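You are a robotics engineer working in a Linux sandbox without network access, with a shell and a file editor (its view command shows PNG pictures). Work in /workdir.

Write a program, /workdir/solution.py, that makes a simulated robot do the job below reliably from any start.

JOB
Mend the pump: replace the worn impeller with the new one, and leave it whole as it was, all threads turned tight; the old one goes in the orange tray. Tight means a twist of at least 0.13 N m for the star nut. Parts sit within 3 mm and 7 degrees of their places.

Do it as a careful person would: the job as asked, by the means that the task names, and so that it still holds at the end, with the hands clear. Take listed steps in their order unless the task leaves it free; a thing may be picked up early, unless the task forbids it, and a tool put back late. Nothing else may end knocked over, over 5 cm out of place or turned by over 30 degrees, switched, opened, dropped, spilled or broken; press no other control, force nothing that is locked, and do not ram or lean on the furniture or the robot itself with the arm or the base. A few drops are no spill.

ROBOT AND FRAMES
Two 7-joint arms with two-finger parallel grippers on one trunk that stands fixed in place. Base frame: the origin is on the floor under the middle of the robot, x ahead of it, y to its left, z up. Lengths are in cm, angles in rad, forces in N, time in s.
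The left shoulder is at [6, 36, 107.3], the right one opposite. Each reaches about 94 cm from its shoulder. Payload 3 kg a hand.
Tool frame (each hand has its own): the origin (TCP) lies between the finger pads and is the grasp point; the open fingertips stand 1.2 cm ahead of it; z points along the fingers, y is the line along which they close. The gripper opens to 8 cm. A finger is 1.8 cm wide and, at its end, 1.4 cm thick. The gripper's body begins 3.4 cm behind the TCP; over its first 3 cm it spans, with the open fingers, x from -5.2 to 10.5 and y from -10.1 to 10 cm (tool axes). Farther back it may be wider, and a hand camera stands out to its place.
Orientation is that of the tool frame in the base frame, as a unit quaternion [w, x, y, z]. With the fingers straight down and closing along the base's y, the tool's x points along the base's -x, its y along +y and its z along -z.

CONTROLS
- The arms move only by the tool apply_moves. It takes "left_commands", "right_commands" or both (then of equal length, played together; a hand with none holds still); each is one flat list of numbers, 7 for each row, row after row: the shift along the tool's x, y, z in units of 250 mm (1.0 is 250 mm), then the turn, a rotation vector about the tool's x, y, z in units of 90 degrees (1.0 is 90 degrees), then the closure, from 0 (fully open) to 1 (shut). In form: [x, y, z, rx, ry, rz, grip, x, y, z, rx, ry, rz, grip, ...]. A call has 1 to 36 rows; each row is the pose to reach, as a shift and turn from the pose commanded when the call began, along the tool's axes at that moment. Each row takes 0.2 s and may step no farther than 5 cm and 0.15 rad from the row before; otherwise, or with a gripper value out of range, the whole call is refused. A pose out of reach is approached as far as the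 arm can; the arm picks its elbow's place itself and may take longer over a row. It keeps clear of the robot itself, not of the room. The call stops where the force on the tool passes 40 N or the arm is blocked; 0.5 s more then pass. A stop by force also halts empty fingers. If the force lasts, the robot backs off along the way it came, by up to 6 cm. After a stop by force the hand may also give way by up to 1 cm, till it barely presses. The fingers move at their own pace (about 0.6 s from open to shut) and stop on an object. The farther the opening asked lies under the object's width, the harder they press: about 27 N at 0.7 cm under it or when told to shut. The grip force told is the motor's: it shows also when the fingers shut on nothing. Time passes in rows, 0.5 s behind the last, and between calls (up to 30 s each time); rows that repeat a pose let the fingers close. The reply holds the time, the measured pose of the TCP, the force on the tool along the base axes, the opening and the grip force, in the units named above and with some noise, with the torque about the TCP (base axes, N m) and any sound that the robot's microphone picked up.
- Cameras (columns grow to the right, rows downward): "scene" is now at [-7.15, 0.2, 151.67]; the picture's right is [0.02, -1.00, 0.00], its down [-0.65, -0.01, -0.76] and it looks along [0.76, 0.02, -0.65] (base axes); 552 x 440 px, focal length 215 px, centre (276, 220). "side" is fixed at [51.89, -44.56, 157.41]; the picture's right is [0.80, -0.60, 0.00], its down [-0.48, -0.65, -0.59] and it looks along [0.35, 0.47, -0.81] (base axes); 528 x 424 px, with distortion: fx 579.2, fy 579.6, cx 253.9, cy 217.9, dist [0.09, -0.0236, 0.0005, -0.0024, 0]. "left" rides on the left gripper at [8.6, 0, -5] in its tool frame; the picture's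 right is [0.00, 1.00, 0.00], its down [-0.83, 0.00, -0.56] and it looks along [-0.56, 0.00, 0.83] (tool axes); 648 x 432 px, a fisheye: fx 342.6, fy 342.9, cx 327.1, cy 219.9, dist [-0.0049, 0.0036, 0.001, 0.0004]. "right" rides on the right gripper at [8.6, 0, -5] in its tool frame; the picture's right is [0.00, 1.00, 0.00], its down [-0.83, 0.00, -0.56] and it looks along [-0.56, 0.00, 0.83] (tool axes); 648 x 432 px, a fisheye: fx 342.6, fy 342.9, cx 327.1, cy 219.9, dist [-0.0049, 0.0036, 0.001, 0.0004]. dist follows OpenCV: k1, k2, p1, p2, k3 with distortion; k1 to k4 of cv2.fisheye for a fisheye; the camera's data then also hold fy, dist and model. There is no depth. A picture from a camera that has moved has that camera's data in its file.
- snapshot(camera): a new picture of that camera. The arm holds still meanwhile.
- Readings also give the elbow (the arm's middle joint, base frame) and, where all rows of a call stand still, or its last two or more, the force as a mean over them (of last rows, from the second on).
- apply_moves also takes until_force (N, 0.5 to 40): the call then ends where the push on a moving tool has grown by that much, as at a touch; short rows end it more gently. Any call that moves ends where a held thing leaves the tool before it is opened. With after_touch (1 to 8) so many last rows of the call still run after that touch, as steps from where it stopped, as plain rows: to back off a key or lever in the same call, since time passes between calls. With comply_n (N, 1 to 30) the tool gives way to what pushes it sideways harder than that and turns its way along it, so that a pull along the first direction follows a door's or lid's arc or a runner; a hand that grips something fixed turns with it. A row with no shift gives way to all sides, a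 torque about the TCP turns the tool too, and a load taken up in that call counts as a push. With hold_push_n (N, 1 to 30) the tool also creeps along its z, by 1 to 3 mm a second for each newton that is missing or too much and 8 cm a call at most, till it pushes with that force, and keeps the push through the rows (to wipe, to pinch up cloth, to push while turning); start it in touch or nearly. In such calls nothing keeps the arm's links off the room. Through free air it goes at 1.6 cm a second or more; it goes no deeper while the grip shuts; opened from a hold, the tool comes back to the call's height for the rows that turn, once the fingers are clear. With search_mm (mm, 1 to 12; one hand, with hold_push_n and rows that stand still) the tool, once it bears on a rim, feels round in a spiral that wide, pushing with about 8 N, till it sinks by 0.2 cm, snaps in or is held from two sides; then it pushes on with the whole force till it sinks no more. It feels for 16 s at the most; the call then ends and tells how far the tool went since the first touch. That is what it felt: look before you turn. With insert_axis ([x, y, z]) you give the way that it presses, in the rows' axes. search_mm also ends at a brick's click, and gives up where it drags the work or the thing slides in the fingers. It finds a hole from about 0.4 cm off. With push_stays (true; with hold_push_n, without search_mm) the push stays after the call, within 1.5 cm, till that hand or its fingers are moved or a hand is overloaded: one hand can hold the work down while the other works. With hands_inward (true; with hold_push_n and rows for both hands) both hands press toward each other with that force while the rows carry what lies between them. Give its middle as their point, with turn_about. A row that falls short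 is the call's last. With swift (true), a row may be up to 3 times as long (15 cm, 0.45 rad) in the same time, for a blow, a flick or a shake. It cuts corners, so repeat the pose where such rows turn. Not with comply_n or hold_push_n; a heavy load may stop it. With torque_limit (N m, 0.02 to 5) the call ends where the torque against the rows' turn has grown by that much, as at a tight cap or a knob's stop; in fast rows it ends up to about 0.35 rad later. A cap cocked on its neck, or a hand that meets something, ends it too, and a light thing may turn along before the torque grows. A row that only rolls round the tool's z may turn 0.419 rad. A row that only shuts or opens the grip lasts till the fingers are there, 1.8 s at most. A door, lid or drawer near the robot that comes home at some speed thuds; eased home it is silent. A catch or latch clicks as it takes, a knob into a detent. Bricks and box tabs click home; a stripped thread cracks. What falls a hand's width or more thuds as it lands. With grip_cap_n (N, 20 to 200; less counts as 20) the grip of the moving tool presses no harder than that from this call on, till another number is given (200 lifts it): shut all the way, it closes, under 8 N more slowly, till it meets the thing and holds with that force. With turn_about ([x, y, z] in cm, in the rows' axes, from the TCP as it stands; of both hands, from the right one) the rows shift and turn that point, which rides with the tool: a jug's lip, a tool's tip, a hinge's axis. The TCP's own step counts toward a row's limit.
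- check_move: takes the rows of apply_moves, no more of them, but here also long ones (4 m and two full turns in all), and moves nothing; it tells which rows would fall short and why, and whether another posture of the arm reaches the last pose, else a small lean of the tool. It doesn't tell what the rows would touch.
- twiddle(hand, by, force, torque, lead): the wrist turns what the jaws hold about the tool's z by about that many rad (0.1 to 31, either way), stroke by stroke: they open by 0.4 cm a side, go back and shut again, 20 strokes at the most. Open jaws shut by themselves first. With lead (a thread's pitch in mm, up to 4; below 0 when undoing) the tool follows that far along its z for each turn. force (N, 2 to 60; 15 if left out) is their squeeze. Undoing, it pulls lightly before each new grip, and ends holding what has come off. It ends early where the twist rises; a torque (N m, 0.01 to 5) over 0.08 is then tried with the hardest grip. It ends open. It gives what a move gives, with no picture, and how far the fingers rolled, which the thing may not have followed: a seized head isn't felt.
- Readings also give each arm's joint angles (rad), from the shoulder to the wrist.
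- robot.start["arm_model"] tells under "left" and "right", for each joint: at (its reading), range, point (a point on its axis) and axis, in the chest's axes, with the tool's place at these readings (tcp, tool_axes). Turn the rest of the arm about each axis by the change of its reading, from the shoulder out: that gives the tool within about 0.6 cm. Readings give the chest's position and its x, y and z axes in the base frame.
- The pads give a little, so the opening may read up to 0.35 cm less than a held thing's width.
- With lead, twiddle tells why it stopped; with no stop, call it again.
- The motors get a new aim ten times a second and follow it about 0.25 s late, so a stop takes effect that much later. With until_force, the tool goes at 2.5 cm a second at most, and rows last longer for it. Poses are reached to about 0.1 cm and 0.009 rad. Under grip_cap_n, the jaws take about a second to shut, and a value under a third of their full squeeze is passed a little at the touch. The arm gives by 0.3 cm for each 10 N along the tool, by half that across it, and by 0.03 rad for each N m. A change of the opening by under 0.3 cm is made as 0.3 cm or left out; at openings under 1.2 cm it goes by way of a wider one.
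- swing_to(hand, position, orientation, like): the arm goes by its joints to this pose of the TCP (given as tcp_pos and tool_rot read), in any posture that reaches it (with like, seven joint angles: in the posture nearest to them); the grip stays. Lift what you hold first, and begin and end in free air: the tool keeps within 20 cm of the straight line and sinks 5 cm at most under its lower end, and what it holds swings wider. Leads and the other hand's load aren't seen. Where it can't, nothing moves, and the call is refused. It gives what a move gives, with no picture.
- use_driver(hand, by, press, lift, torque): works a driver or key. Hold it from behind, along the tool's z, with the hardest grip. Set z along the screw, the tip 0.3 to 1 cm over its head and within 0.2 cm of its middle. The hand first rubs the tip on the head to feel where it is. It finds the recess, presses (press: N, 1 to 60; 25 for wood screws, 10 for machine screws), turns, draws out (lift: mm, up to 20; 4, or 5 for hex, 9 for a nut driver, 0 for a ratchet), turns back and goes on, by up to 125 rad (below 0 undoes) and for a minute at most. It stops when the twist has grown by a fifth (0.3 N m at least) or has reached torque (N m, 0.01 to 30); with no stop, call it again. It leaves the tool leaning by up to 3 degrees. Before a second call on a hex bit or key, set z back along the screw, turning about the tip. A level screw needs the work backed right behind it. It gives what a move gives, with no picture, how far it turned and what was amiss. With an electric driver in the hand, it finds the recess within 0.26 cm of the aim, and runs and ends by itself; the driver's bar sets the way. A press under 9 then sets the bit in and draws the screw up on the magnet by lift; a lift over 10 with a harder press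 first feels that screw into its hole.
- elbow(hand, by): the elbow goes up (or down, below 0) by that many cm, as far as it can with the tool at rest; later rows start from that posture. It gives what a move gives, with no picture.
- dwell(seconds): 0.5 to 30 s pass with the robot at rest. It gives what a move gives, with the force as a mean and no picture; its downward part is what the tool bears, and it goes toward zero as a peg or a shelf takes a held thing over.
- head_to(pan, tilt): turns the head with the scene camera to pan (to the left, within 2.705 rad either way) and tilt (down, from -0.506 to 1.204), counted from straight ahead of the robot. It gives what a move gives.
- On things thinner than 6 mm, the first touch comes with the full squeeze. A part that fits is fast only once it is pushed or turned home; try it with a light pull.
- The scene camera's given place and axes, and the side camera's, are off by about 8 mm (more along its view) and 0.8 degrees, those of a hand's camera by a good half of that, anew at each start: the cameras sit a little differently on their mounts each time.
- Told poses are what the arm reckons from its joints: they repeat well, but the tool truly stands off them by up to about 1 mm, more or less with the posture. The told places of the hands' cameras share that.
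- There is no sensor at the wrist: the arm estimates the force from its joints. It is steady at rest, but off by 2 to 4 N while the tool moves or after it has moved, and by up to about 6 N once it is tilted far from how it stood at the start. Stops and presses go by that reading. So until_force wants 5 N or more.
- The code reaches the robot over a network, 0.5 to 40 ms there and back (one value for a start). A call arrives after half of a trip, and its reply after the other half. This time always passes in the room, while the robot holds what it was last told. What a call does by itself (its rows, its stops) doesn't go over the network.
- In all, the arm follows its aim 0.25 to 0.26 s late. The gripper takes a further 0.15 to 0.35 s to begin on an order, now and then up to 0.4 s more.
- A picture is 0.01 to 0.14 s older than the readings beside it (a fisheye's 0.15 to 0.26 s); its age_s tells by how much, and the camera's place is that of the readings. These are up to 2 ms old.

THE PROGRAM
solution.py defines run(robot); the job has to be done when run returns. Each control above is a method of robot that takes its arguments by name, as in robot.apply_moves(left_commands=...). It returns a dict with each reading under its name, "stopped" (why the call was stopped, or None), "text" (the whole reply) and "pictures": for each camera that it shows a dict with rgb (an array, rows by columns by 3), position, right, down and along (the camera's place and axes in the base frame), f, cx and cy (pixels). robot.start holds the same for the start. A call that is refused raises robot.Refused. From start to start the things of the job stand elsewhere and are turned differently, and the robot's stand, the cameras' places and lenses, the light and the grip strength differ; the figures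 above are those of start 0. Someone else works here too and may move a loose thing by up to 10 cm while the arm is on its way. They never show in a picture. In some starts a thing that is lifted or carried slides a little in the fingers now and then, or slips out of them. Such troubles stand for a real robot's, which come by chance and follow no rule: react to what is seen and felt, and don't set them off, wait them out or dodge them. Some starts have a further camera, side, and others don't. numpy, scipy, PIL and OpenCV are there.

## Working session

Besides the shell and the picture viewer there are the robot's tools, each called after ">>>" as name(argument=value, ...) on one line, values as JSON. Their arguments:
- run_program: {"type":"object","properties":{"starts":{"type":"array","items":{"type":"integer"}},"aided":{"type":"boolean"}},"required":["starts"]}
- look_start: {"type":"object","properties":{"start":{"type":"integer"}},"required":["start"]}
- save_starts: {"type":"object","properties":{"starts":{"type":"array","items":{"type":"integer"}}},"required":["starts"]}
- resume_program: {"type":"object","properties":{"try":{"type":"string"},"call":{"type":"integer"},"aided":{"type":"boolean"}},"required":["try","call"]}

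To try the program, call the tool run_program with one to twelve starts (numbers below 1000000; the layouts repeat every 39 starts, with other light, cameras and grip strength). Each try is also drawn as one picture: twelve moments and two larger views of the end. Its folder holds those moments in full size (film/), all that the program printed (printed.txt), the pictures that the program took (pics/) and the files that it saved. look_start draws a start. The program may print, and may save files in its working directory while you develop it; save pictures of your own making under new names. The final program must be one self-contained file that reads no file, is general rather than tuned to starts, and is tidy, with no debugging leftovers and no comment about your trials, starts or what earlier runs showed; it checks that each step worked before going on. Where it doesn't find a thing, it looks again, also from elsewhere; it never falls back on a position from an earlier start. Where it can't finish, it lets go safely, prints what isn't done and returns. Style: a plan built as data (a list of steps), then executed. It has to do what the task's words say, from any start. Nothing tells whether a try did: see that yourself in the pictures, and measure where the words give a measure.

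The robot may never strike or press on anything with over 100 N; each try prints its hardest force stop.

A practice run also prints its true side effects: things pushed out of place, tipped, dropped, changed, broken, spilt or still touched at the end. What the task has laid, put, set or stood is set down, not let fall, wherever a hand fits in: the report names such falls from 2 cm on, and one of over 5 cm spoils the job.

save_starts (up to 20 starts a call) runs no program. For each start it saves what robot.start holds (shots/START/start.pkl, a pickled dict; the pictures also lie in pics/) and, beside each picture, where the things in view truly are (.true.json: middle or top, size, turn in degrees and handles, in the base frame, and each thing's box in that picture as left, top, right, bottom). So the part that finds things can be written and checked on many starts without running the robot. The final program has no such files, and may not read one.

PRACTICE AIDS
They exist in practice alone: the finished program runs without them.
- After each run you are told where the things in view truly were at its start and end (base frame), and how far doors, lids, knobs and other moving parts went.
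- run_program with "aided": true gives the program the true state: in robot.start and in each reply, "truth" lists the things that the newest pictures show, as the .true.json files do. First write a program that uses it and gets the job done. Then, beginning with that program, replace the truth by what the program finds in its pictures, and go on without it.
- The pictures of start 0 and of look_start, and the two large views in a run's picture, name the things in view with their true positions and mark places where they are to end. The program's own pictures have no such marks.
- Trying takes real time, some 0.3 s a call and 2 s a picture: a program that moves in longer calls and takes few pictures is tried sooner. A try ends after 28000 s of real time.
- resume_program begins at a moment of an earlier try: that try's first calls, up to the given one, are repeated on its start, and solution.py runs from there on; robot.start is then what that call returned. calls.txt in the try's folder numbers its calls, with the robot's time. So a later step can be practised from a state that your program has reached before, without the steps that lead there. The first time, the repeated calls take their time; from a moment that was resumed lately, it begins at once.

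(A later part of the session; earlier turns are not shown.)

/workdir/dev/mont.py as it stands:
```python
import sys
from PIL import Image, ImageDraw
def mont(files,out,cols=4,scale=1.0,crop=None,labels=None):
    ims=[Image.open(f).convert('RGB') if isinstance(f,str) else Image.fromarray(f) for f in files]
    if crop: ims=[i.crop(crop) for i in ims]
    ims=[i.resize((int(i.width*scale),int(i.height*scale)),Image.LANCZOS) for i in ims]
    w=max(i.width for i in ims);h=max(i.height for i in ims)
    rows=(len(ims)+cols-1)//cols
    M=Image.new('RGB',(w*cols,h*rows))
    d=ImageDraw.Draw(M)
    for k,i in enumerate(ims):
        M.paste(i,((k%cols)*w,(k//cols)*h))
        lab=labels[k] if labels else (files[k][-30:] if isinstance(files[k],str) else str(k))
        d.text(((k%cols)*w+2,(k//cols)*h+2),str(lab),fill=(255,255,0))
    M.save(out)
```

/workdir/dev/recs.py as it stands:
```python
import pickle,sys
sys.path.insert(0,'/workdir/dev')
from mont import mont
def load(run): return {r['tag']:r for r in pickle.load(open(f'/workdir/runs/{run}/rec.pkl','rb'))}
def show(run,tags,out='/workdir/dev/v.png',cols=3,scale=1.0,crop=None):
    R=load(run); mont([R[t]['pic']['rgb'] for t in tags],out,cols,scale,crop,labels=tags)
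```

View /workdir/dev/v.png

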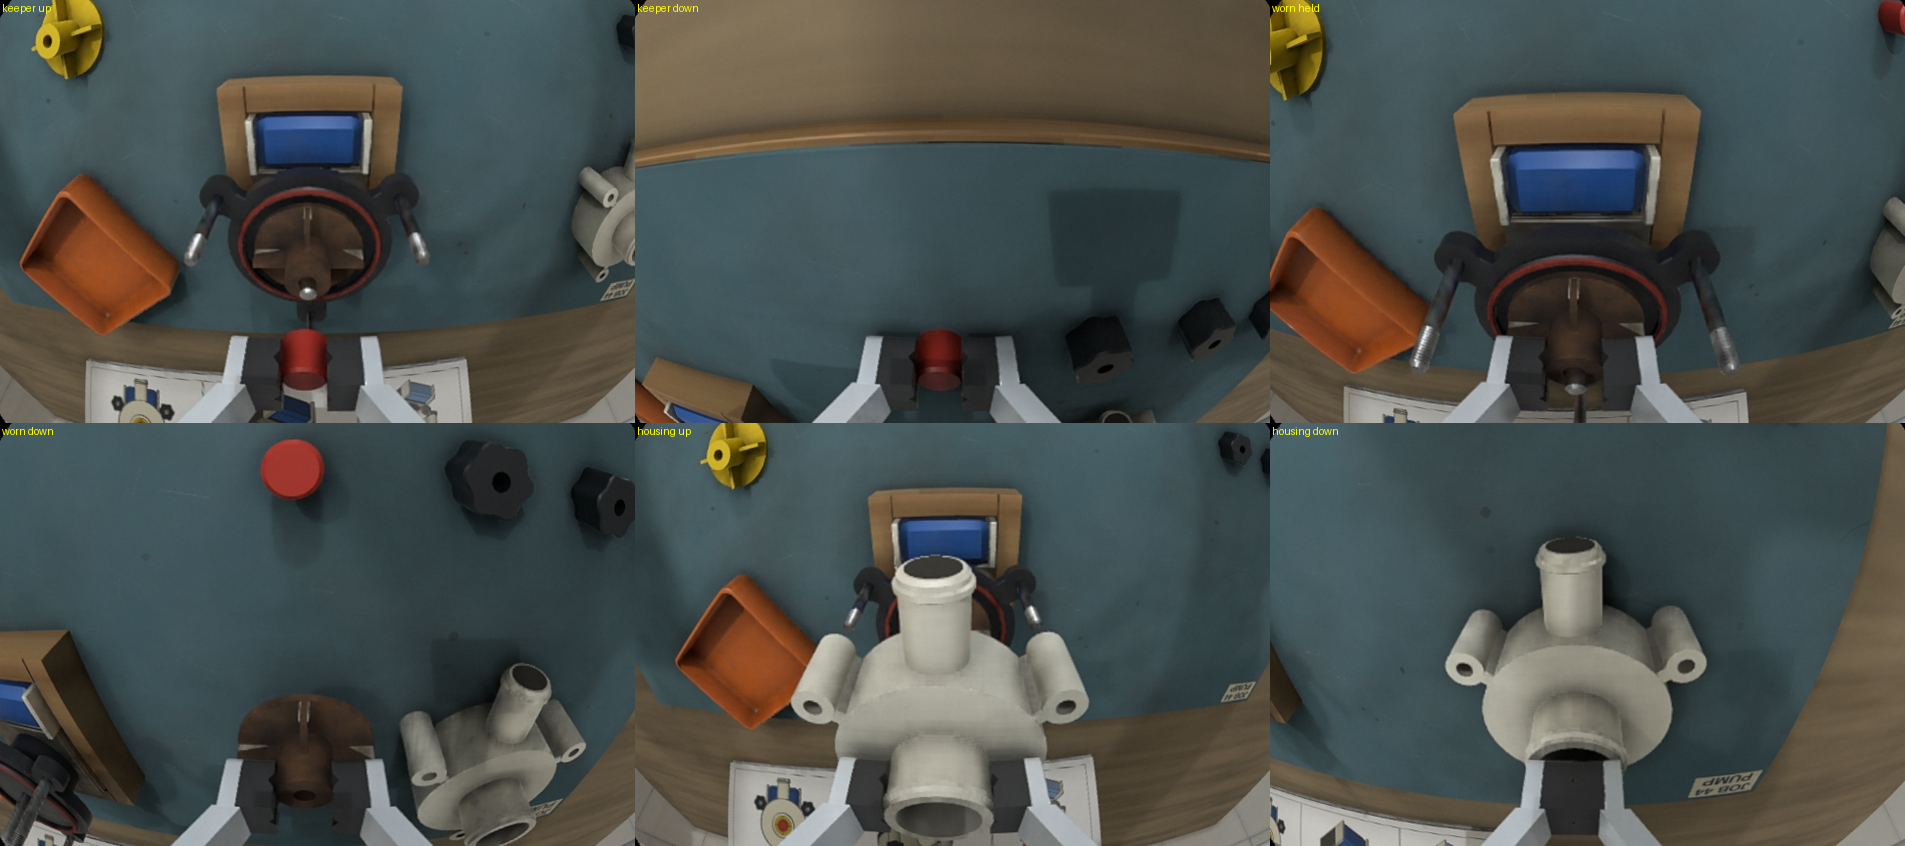

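```bash
cd /workdir; grep -v "^\[{" runs/012_start2/printed.txt | sed 's/z \[[^]]*\]//' | grep -v '^\[\]$' | cut -c1-330 | sed -n 13,21p; grep -h "^down" runs/012_start*/printed.txt | grep -v "as much as was asked" | cut -c1-300; grep -n "^at t" runs/012_start5/printed.txt | cut -c1-150
```

```text
at t 352.6 p [77.01, 11.03, 83.87]  F [0.0, -1.5, 1.7] T [0.26, 0.03, 0.02] gap 4.0 gf 0.0 stop None
grip t 353.7 p [77.0, 11.03, 83.86]  F [0.0, -1.5, 1.7] T [0.28, 0.01, 0.0] gap 2.94 gf 32.7 stop None
   rt804   housing [76.5, 10.9, 82.0] -90.0 0;   p motor [77.1, 11.0, 79.2] -90.0 0;
up1 t 355.1 p [77.01, 11.01, 84.87]  F [-0.6, -1.0, -0.8] T [0.26, 0.01, -0.04] gap 2.94 gf 33.3 stop None
   rt807   housing [76.5, 10.9, 83.1] -90.0 0;   p motor [77.1, 11.0, 79.2] -90.0 0;
up5 t 357.2 p [77.0, 11.06, 88.89]  F [-0.2, -0.8, -0.5] T [0.04, -0.07, 0.0] gap 2.94 gf 32.5 stop None
   rt813   housing [76.5, 11.0, 87.1] -90.0 0;   mpeller [77.0, 10.9, 80.7] -91.0 0;   p motor [77.1, 11.0, 79.2] -90.0 0;
down t 362.3 p [77.94, 31.97, 81.0]  F [-0.3, -0.1, 2.5] T [0.02, -0.01, -0.01] gap 0.0 gf 25.5 stop stopped in row 3 (left hand): the force on the tool changed by as much as was asked; the commanded pose now lies on the row's line, as far along as the tool got
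grip t 384.2 p [77.02, 11.05, 83.18]  F [0.6, 1.3, 1.7] T [0.09, 0.06, -0.08] gap 1.3 gf 33.1 stop None
1:at t 14.2 p [79.62, 17.48, 83.9] z [0.004, -0.006, -1.0] F [0.8, 2.2, -0.3] T [-0.15, -0.06, 0.05] gap 2.45 gf 0.0 stop None
5:at t 127.5 p [79.62, 24.43, 83.86] z [0.001, -0.004, -1.0] F [0.7, 2.2, 0.9] T [-0.24, -0.12, 0.29] gap 2.45 gf 0.0 stop None
9:at t 238.7 p [86.23, 20.89, 84.09] z [0.202, -0.314, -0.928] F [1.5, 1.4, 0.5] T [0.02, 0.08, 0.11] gap 2.45 gf 0.1 stop None
```

```bash
cd /workdir; python3 -c "
import sys; sys.path.insert(0,'dev')
from recs import *
import numpy as np
from PIL import Image
a=load('012_start18'); b=load('012_start1')
ims=[a['open0']['pic']['rgb'][280:432,60:260], b['nut1 down']['pic']['rgb'][280:432,190:390], b['keeper down']['pic']['rgb'][280:432,190:390],b['worn down']['pic']['rgb'][0:152,400:600], b['housing up']['pic']['rgb'][280:432,190:390],b['worn up']['pic']['rgb'][260:412,210:410]]
ims=[(255*(i/255.)**0.6).astype(np.uint8) for i in ims]
mont(ims,'dev/v.png',3,3.2)
im=Image.open('runs/009_start12/pics/048_side.png').crop((170,70,350,290)).resize((720,880),Image.LANCZOS); im.save('dev/v2.png')
R=load('012_start3')
for t,r in R.items():
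    n=[x['centre'][:2] for x in r['truth'] if x['name']=='star nut' and x['centre'][2]<77]
    if n: print(t,n,end=' | ')
"
```

```text
nut0 down [[71.0, 29.0]] | nut0 parked [[71.0, 29.0]] | nut1 above [[71.0, 29.0]] | nut1 at [[71.0, 29.0]] | nut1 held [[71.0, 29.0]] | nut1 up [[71.0, 29.0]] | nut1 down [[71.1, 33.5], [71.0, 29.0]] | nut1 parked [[71.1, 33.5], [71.0, 29.0]] | nut2 above [[71.1, 33.5], [71.9, 21.4]] | nut2 at [[71.1, 33.5], [71.9, 21.4]] | nut2 held [[71.1, 33.6], [71.9, 21.4]] | nut2 up [[71.1, 33.6], [71.9, 21.4]] | nut2 down [[71.0, 38.0], [71.1, 33.6], [71.9, 21.4]] | nut2 parked [[71.0, 38.0], [71.1, 33.6], [71.9, 21.4]] | no nuts [[71.0, 38.0], [71.1, 33.6], [71.9, 21.4]] | housing held [[71.0, 38.0], [71.1, 33.6], [71.9, 21.4]] | housing up [[71.0, 38.0], [71.1, 33.6], [71.9, 21.4]] | housing down [[71.0, 38.0], [71.1, 33.6], [71.9, 21.4]] | housing parked [[71.0, 38.0], [71.1, 33.6], [71.9, 21.4]] | open0 [[71.0, 38.0], [71.1, 33.6], [71.9, 21.4]] | open-80 [[71.0, 38.0], [71.1, 33.6], [71.9, 21.4]] | open-160 [[71.0, 38.0], [71.1, 33.6], [71.9, 21.4]] | keeper held [[71.0, 38.0], [71.1, 33.6], [71.9, 21.4]] | keeper up [[71.0, 38.0], [71.1, 33.6], [71.9, 21.4]] | keeper down [[71.0, 38.0], [71.1, 33.6], [71.9, 21.4]] | keeper parked [[71.0, 38.0], [71.1, 33.6], [71.9, 21.3]] | no keeper [[71.0, 38.0], [71.1, 33.6], [71.9, 21.3]] | no keeper top [[71.0, 38.0], [71.1, 33.6], [71.9, 21.3]] | worn held [[71.0, 38.0], [71.1, 33.6], [71.9, 21.3]] | worn up [[71.0, 38.0], [71.1, 33.6], [71.9, 21.3]] | worn down [[71.0, 38.0], [71.1, 33.6], [71.9, 21.3]] | worn parked [[71.0, 38.0], [71.1, 33.6], [71.9, 21.3]] | bare0 [[71.0, 38.0], [71.1, 33.6], [71.9, 21.3]] | bare-80 [[71.0, 38.0], [71.1, 33.6], [71.9, 21.3]] | bare-160 [[71.0, 38.0], [71.1, 33.6],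 [71.9, 21.3]] | bare top [[71.0, 38.0], [71.1, 33.6], [71.9, 21.3]] | 
```

View /workdir/dev/v.png

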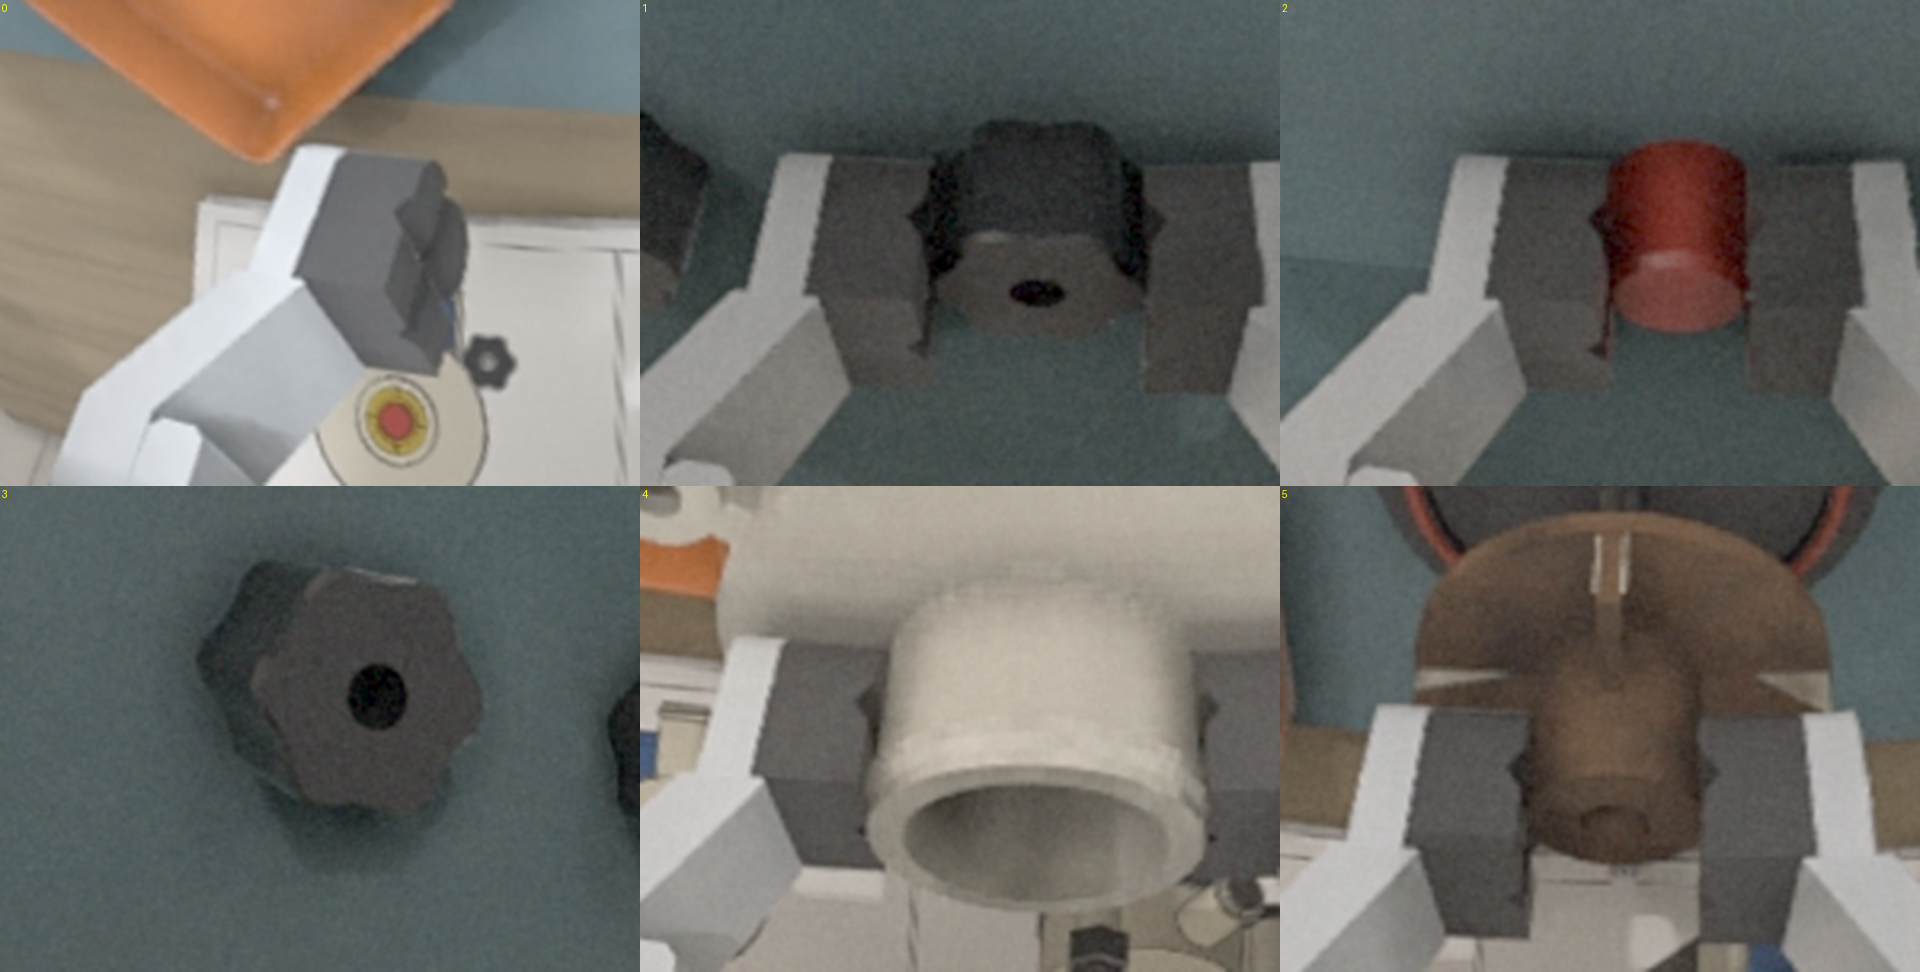

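```bash
cd /workdir; ls; ls dev runs; cat dev/lib.py; cat dev/e7.py; cat dev/mont.py dev/recs.py
```

```text
dev
pics
runs
shots
solution.py
start0
dev:
e1.py
e2.py
e3.py
e4.py
e4b.py
e5.py
e6.py
e7.py
lib.py
mont.py
recs.py
summ.py
v.png
v2.png

runs:
003_start0
004_start0
005_start0
006_start0
007_start2
008_start12
009_start12
010_start12
011_start17
011_start3
011_start38
011_start5
012_start1
012_start15
012_start18
012_start2
012_start3
012_start5
import numpy as np, cv2, math, pickle
from scipy.spatial.transform import Rotation as Rot

def qmat(q):
    return Rot.from_quat([q[1],q[2],q[3],q[0]]).as_matrix()
def rv(v): return Rot.from_rotvec(np.asarray(v,float)).as_matrix()
DOWN=np.diag([-1.,1.,-1.])
def down(yaw=0.0,tilt=0.0):
    """fingers down; yaw about base z; tilt>0: fingers point forward (away from camera side)"""
    return rv([0,0,yaw])@rv([0,-tilt,0])@DOWN

class Arm:
    def __init__(s,robot,hand):
        s.r=robot; s.h=hand; s.last=robot.start; s.grip=1-s.last[hand+'_finger_gap']/8.0
        s.grip=min(1,max(0,s.grip)); s.n=0
    def get(s,k): return s.last[s.h+'_'+k]
    @property
    def p(s): return np.array(s.get('tcp_pos'),float)
    @property
    def R(s): return qmat(s.get('tool_rot'))
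    def rows(s,poses,grips=None):
        p0,R0=s.p,s.R; out=[]
        for i,(p,R) in enumerate(poses):
            d=R0.T@(np.asarray(p)-p0)/25.0
            w=Rot.from_matrix(R0.T@R).as_rotvec()/(np.pi/2)
            out+=list(d)+list(w)+[s.grip if grips is None else grips[i]]
        return [float(x) for x in out]
    def call(s,rows,**kw):
        s.last=s.r.apply_moves(**{s.h+'_commands':rows},**kw); return s.last
    def go(s,p,R=None,step=4.0,turn=0.13,hold=0,**kw):
        p=np.asarray(p,float); R=s.R if R is None else R
        for _ in range(6):
            p0,R0=s.p,s.R
            w=Rot.from_matrix(R0.T@R).as_rotvec()
            if turn>0.15:
                w=np.array([0,0,w[2]]); p=p0
            n=max(1,int(np.ceil(max(np.linalg.norm(p-p0)/step,np.linalg.norm(w)/turn))))
            m=min(n,36-hold)
            poses=[(p0+(p-p0)*k/n,R0@rv(w*k/n)) for k in range(1,m+1)]
            poses+=[poses[-1]]*hold
            r=s.call(s.rows(poses),**kw)
            if m==n or r['stopped']: return r
        return r
    def jaw(s,gap,n=1,**kw):
        s.grip=float(np.clip(1-gap/8.0,0,1))
        return s.call([0,0,0,0,0,0,s.grip]*n,**kw)
    def check(s,p,R):
        return s.r.check_move(**{s.h+'_commands':s.rows([(p,R)])})
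    def snap(s,cam=None):
        s.shot=s.r.snapshot(camera=cam or s.h); return s.shot['pictures'][cam or s.h]
    def say(s,tag):
        f=lambda k: np.round(s.get(k),3).tolist()
        print(tag,'t',s.last['time_s'],'p',f('tcp_pos'),'z',np.round(s.R[:,2],3).tolist(),'F',f('force'),'T',f('torque'),'gap',s.get('finger_gap'),'gf',s.get('grasp_force'),'stop',s.last['stopped'])
def thing(r,name):
    return [t for t in r['truth'] if t['name']==name]
import time as _t
_T0=_t.time()
def tr(r,names=('star nut',)):
    print('   rt%.0f'%(_t.time()-_T0),end='')
    for t in r.get('truth',[]):
        if t['name'] in names: print('  ',t['name'][-7:],t.get('centre'),t.get('yaw'),t.get('tilt'),end=';')
    print()
def extra(r):
    return [l for l in r['text'].split('\n') if not l.startswith(('right_','left_','chest','head','time','stopped','left joints','right joints'))]
def yawof(R): return math.degrees(math.atan2(-R[0,1],R[1,1]))
d=math.radians
def strokes(L,sweep,nrow,n,G,O,**kw):
    ax=L.R.T@np.array([0,0,1.])
    if abs(ax[2])>0.995: ax=np.array([0,0,-1.])
    def row(a,g): return [0,0,0]+list(map(float,ax*a/(np.pi/2)))+[g]
    rows=[]
    for s in range(n):
        rows+=row(0,G)
        for k in range(1,nrow+1): rows+=row(sweep*k/nrow,G)
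        rows+=row(sweep,O)
        for k in range(nrow-1,-1,-1): rows+=row(sweep*k/nrow,O)
    L.grip=O
    return L.call(rows,**kw)
def run(robot):
    L=Arm(robot,'left'); R=Arm(robot,'right')
    rec=[]
    def snap(tag,cam=None):
        p=L.snap(cam); rec.append(dict(tag=tag,pic=p,p=L.p,R=L.R,gap=L.get('finger_gap'),truth=L.shot['truth'],q=L.get('joint angles')))
        pickle.dump(rec,open('rec.pkl','wb'))
    def park(xy,h,Rm,tag,up=90):
        L.go([L.p[0],L.p[1],up],step=2); L.go([xy[0],xy[1],up-2],Rm); L.go([xy[0],xy[1],75.1+h+0.6],Rm,hold=1)
        L.go([xy[0],xy[1],75.1+h-0.5],Rm,step=0.25,until_force=5); L.say('down'); snap(tag+' down'); L.jaw(L.get('finger_gap')+1.0); L.go(L.p+[0,0,4]); snap(tag+' parked'); L.go(L.p+[0,0,8])
    h=thing(robot.start,'pump housing')[0]['centre']; c=np.array([h[0]+0.5,h[1]])
    G=1-1.2/8; O=1-2.45/8
    R.go([45,-38,105],down(0)); L.last=R.last
    L.go([c[0]-5,c[1],106],down(0),hold=1); snap('over')
    for y in (30,-70,-170):
        L.go([c[0]-1,c[1]+0.5,89],down(d(y)),hold=1,turn=0.13 if y==30 else 0.41); snap('y%d'%y)
    N=('pump housing','drain pump motor','impeller keeper','worn impeller')
    for k,(ang,mid) in enumerate(((-125,-125),(125,-55),(0,0))):
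        n=np.array([c[0]+4.2*math.cos(d(ang)),c[1]+4.2*math.sin(d(ang)),83.85])
        t=0; sw=95.9; kw={}
        if np.hypot(n[0]-6,n[1]-36)>78.5 and ang==0: t=d(22); mid=-15; sw=85; n[2]+=0.2; kw={'swift':True}
        L.grip=O; y0=d(mid-sw/2)
        L.go([n[0]-2,n[1],90],down(y0,t)); L.go(n+[0,0,2.5],down(y0,t),hold=1); snap('nut%d above'%k); L.go(n,down(y0,t),step=1,hold=1); L.say('at'); snap('nut%d at'%k)
        done=0
        while done<2380:
            strokes(L,d(sw),4,3,G,O,**kw); done+=3*sw
            assert not L.last['stopped']
            L.go(n+[0,0,min(0.5,0.08*done/360)],down(y0,t))
        print(L.get('joint angles'))
        L.jaw(0); snap('nut%d held'%k); L.go(L.p+[0,0,1],step=0.5); L.say('pull'); snap('nut%d up'%k); assert L.get('force')[2]>-4
        park(c+[-11,18+4.5*k],1.45+(0.1 if t else 0),down(0,t),'nut%d'%k)
    L.grip=0.5
    L.go([c[0]-1,c[1],89],down(0),hold=1); snap('no nuts')
    L.go([c[0],c[1],86.5],down(0),hold=1); L.go([c[0],c[1],83.8],down(0),step=1,hold=1); L.say('at'); L.jaw(0); L.say('grip'); snap('housing held'); tr(L.shot,N)
    L.go(L.p+[0,0,1],step=0.25); L.say('up1'); tr(L.last,N)
    L.go(L.p+[0,0,4],step=0.5); L.say('up5'); snap('housing up'); tr(L.shot,N)
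    park(c+[1,21],4.1,down(0),'housing')
    L.jaw(8)
    for y in (0,-80,-160):
        L.go([c[0]-0.5,c[1],88],down(d(y)),hold=1); snap('open%d'%y)
    L.go([c[0]-0.5,c[1],88],down(0))
    print(L.shot['truth'])
    def pull(name,z,tag):
        L.grip=1-2.4/8
        L.go([c[0],c[1],86],down(0),hold=1); L.go([c[0],c[1],z],down(0),step=1,hold=1); L.jaw(0); L.say('grip'); snap(tag+' held')
        def lift():
            for i in range(4):
                L.go(L.p+[0,0,0.25],step=0.1); L.say('pull'); print(extra(L.last)); tr(L.last,N)
            m=thing(L.last,'drain pump motor')
            return m[0]['centre'][2]<79.35
        if lift(): return True
        snap(tag+' stuck')
        L.go([c[0],c[1],z],step=0.2); L.say('back')
        for a in (20,40,60,0,-20,-40,-60,0):
            L.go([c[0],c[1],z],down(d(a)),torque_limit=0.3); L.say('twist%d'%a); print(extra(L.last)); tr(L.last,N)
        return lift()
    if not pull('impeller keeper',83.15,'keeper'): return
    L.go(L.p+[0,0,1.5],step=0.5); snap('keeper up')
    park(c+[-11,13],1.45,down(0),'keeper')
    L.jaw(8); L.go([c[0]-0.5,c[1],87],down(0),hold=1); snap('no keeper')
    L.go([c[0]+3,c[1],88],down(0,d(20)),hold=1); snap('no keeper top')
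    if not pull('worn impeller',81.9,'worn'): return
    L.go(L.p+[0,0,2.5],step=0.5); snap('worn up')
    park(c+[-3,13],2.2,down(0),'worn')
    L.jaw(8)
    for y in (0,-80,-160):
        L.go([c[0]-0.5,c[1],86.5],down(d(y)),hold=1); snap('bare%d'%y)
    L.go([c[0]-0.5,c[1],88],down(0))
    L.go([c[0]+3,c[1],88],down(0,d(20)),hold=1); snap('bare top')
    print(L.shot['truth'])
import sys
from PIL import Image, ImageDraw
def mont(files,out,cols=4,scale=1.0,crop=None,labels=None):
    ims=[Image.open(f).convert('RGB') if isinstance(f,str) else Image.fromarray(f) for f in files]
    if crop: ims=[i.crop(crop) for i in ims]
    ims=[i.resize((int(i.width*scale),int(i.height*scale)),Image.LANCZOS) for i in ims]
    w=max(i.width for i in ims);h=max(i.height for i in ims)
    rows=(len(ims)+cols-1)//cols
    M=Image.new('RGB',(w*cols,h*rows))
    d=ImageDraw.Draw(M)
    for k,i in enumerate(ims):
        M.paste(i,((k%cols)*w,(k//cols)*h))
        lab=labels[k] if labels else (files[k][-30:] if isinstance(files[k],str) else str(k))
        d.text(((k%cols)*w+2,(k//cols)*h+2),str(lab),fill=(255,255,0))
    M.save(out)
import pickle,sys
sys.path.insert(0,'/workdir/dev')
from mont import mont
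def load(run): return {r['tag']:r for r in pickle.load(open(f'/workdir/runs/{run}/rec.pkl','rb'))}
def show(run,tags,out='/workdir/dev/v.png',cols=3,scale=1.0,crop=None):
    R=load(run); mont([R[t]['pic']['rgb'] for t in tags],out,cols,scale,crop,labels=tags)
```

```bash
cd /workdir; python -c "
import sys; sys.path.insert(0,'dev')
from recs import *
show('012_start1',['over','y30','y-70','y-170','no nuts','open0','no keeper','bare0','bare top'],cols=3)
R=load('012_start1'); print(R['bare0']['truth']); print({k:v for k,v in R['bare0']['pic'].items() if k!='rgb'})
"
```

```text
[{'name': 'new impeller', 'centre': [67.6, -1.9, 76.1], 'size': [4.4, 4.4, 2.0], 'yaw': 120.0, 'tilt': 0, 'foot_top_z': [75.1, 77.1]}, {'name': 'pump housing', 'centre': [77.5, 37.0, 77.4], 'size': [8.2, 10.6, 4.7], 'yaw': -90.0, 'tilt': 0, 'foot_top_z': [75.1, 79.8]}, {'name': 'impeller keeper', 'centre': [66.1, 29.0, 75.8], 'size': [1.4, 1.4, 1.4], 'yaw': -90.0, 'tilt': 0, 'foot_top_z': [75.1, 76.5]}, {'name': 'star nut', 'centre': [66.1, 43.0, 75.8], 'size': [2.1, 2.0, 1.4], 'yaw': 55.0, 'tilt': 0, 'foot_top_z': [75.1, 76.5]}, {'name': 'star nut', 'centre': [65.9, 38.5, 75.8], 'size': [2.1, 2.0, 1.4], 'yaw': 88.0, 'tilt': 0, 'foot_top_z': [75.1, 76.5]}, {'name': 'star nut', 'centre': [66.1, 34.0, 75.8], 'size': [2.1, 2.0, 1.4], 'yaw': 153.0, 'tilt': 0, 'foot_top_z': [75.1, 76.5]}, {'name': 'worn impeller', 'centre': [74.4, 29.1, 76.1], 'size': [4.4, 4.4, 2.0], 'yaw': -89.0, 'tilt': 0, 'foot_top_z': [75.1, 77.1]}, {'name': 'pump scrap', 'top': [83.2, 3.1, 75.5], 'size': [10.4, 8.4], 'yaw': -97.0}, {'name': 'drain pump motor', 'centre': [77.1, 16.0, 79.2], 'size': [8.4, 9.8, 8.2], 'yaw': -90.0, 'tilt': 0, 'foot_top_z': [75.1, 83.3]}, {'name': 'pump job board', 'centre': [74.5, 16.0, 75.5], 'size':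 [66.0, 30.0, 3.1], 'yaw': -90.0, 'tilt': 0, 'foot_top_z': [74.0, 77.1]}, {'name': 'orange tray', 'centre': [83.2, 3.1, 76.3], 'size': [11.0, 9.0, 2.5], 'yaw': -97.0, 'tilt': 0, 'foot_top_z': [75.1, 77.6]}, {'name': 'drain pump leaflet', 'centre': [105.6, 16.2, 87.3], 'size': [42.0, 19.3, 26.5], 'yaw': -92.0, 'tilt': 0, 'foot_top_z': [74.0, 100.5]}]
{'position': array([67.81, 16.02, 91.56]), 'right': array([ 0.    ,  1.    , -0.0049]), 'down': array([0.8282, 0.0027, 0.5604]), 'along': array([ 0.5604, -0.0041, -0.8282]), 'f': 342.6, 'cx': 327.1, 'cy': 219.9, 'fy': 342.9, 'dist': array([-0.0049,  0.0036,  0.001 ,  0.0004]), 'model': 'fisheye', 'age_s': 0.207}
```

View /workdir/dev/v.png

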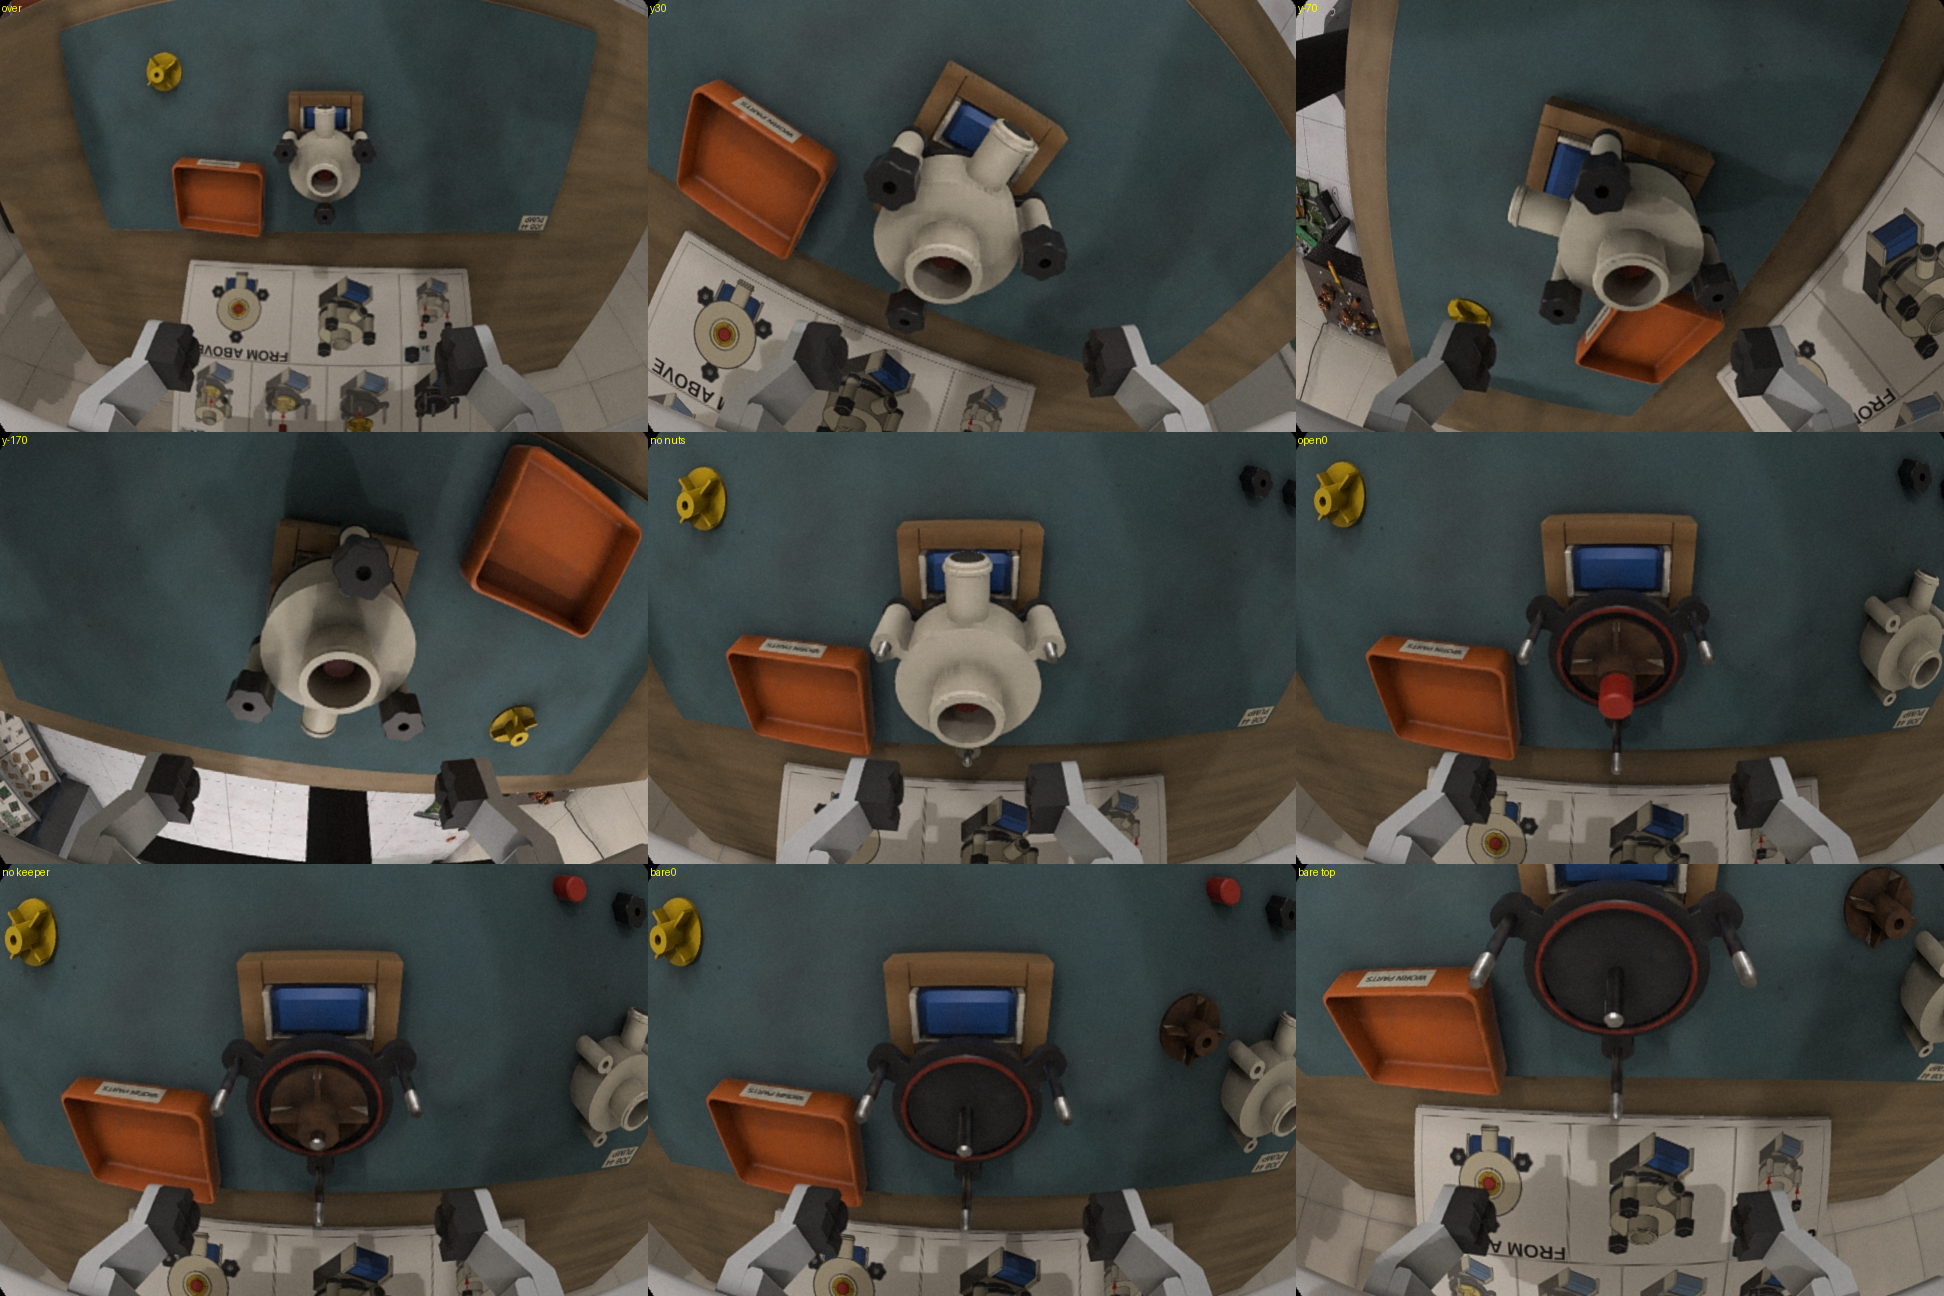

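```bash
cd /workdir; tail -5 runs/012_start1/calls.txt | cut -c1-200; tail -30 runs/012_start1/printed.txt | cut -c1-260; ls runs/012_start1
```

```text
192 427.8 s apply_moves
193 427.9 s snapshot
194 432.9 s apply_moves
195 434.2 s apply_moves
196 434.2 s snapshot
[{'name': 'new impeller', 'centre': [67.6, -1.9, 76.1], 'size': [4.4, 4.4, 2.0], 'yaw': 120.0, 'tilt': 0, 'foot_top_z': [75.1, 77.1]}, {'name': 'pump housing', 'centre': [77.5, 37.0, 77.4], 'size': [8.2, 10.6, 4.7], 'yaw': -90.0, 'tilt': 0, 'foot_top_z': [75.1
grip t 380.8 p [77.01, 15.95, 83.2] z [-0.002, -0.004, -1.0] F [-1.4, -1.1, 1.5] T [0.01, -0.1, 0.23] gap 1.3 gf 39.0 stop None
pull t 382.0 p [77.01, 15.95, 83.2] z [-0.002, -0.004, -1.0] F [-0.5, -0.9, -3.1] T [0.02, -0.12, 0.24] gap 1.3 gf 38.6 stop None
[]
   rt784   housing [77.5, 37.0, 77.4] -90.0 0;    keeper [77.1, 16.0, 82.4] -90.0 0;   mpeller [77.0, 16.0, 80.7] -89.0 0;   p motor [77.1, 16.0, 79.2] -90.0 0;
pull t 383.2 p [77.05, 15.95, 83.64] z [-0.002, -0.004, -1.0] F [-1.1, -0.7, 0.6] T [0.08, -0.06, 0.17] gap 1.3 gf 38.9 stop None
['heard: pop']
   rt788   housing [77.5, 37.0, 77.4] -90.0 0;    keeper [77.1, 16.0, 82.9] -90.0 0;   mpeller [77.1, 16.0, 80.7] -89.0 0;   p motor [77.1, 16.0, 79.2] -90.0 0;
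pull t 384.3 p [77.04, 15.94, 83.88] z [-0.002, -0.004, -1.0] F [-1.9, -1.1, -0.7] T [0.09, -0.12, 0.15] gap 1.3 gf 38.8 stop None
[]
   rt790   housing [77.5, 37.0, 77.4] -90.0 0;    keeper [77.1, 16.0, 83.1] -90.0 0;   mpeller [77.1, 16.0, 80.7] -89.0 0;   p motor [77.1, 16.0, 79.2] -90.0 0;
pull t 385.5 p [77.05, 15.95, 84.14] z [-0.002, -0.004, -1.0] F [-1.2, -0.8, -1.1] T [0.06, -0.06, 0.07] gap 1.3 gf 39.1 stop None
[]
   rt793   housing [77.5, 37.0, 77.4] -90.0 0;    keeper [77.1, 16.0, 83.4] -90.0 0;   mpeller [77.1, 16.0, 80.7] -89.0 0;   p motor [77.1, 16.0, 79.2] -90.0 0;
down t 392.2 p [66.03, 28.98, 76.57] z [-0.006, -0.002, -1.0] F [-1.4, 0.6, 2.0] T [-0.18, -0.09, -0.03] gap 1.3 gf 38.1 stop stopped in row 5 (left hand): the force on the tool changed by as much as was asked; the commanded pose now lies on the row's line, as
grip t 404.2 p [77.04, 15.98, 82.1] z [-0.002, -0.002, -1.0] F [-3.8, 1.4, 4.9] T [-0.22, -0.47, 0.11] gap 1.61 gf 39.4 stop None
pull t 405.5 p [77.01, 15.94, 82.1] z [-0.004, 0.0, -1.0] F [-3.2, 1.1, 2.0] T [-0.17, -0.47, 0.12] gap 1.61 gf 38.7 stop None
[]
   rt841   housing [77.5, 37.0, 77.4] -90.0 0;    keeper [66.1, 29.0, 75.8] -90.0 0;   mpeller [77.1, 16.0, 80.7] -89.0 0;   p motor [77.1, 16.0, 79.2] -90.0 0;
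pull t 406.6 p [77.01, 15.96, 82.4] z [-0.004, 0.0, -1.0] F [-3.1, 1.5, 0.6] T [-0.02, -0.44, 0.03] gap 1.61 gf 38.9 stop None
[]
   rt843   housing [77.5, 37.0, 77.4] -90.0 0;    keeper [66.1, 29.0, 75.8] -90.0 0;   mpeller [77.1, 16.0, 81.0] -89.0 0;   p motor [77.1, 16.0, 79.2] -90.0 0;
pull t 407.7 p [77.02, 15.95, 82.66] z [-0.004, 0.0, -1.0] F [-2.8, 2.2, 0.8] T [-0.25, -0.29, 0.05] gap 1.61 gf 38.9 stop None
[]
   rt845   housing [77.5, 37.0, 77.4] -90.0 0;    keeper [66.1, 29.0, 75.8] -90.0 0;   mpeller [77.1, 16.0, 81.3] -89.0 0;   p motor [77.1, 16.0, 79.2] -90.0 0;
pull t 408.9 p [77.0, 15.96, 82.9] z [-0.004, 0.0, -1.0] F [-2.1, 2.3, -0.5] T [-0.3, -0.25, -0.1] gap 1.61 gf 39.1 stop None
[]
   rt847   housing [77.5, 37.0, 77.4] -90.0 0;    keeper [66.1, 29.0, 75.8] -90.0 0;   mpeller [77.0, 16.0, 81.5] -89.0 0;   p motor [77.1, 16.0, 79.2] -90.0 0;
down t 415.5 p [74.34, 29.19, 79.2] z [0.01, -0.024, -1.0] F [-0.9, 2.1, 0.8] T [-0.19, -0.27, 0.09] gap 1.61 gf 38.8 stop stopped in row 3 (left hand): the force on the tool changed by as much as was asked; the commanded pose now lies on the row's line, as fa
[{'name': 'new impeller', 'centre': [67.6, -1.9, 76.1], 'size': [4.4, 4.4, 2.0], 'yaw': 120.0, 'tilt': 0, 'foot_top_z': [75.1, 77.1]}, {'name': 'pump housing', 'centre': [77.5, 37.0, 77.4], 'size': [8.2, 10.6, 4.7], 'yaw': -90.0, 'tilt': 0, 'foot_top_z': [75.1
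calls.txt
film
film.png
pics
printed.txt
rec.pkl
solution.py
```

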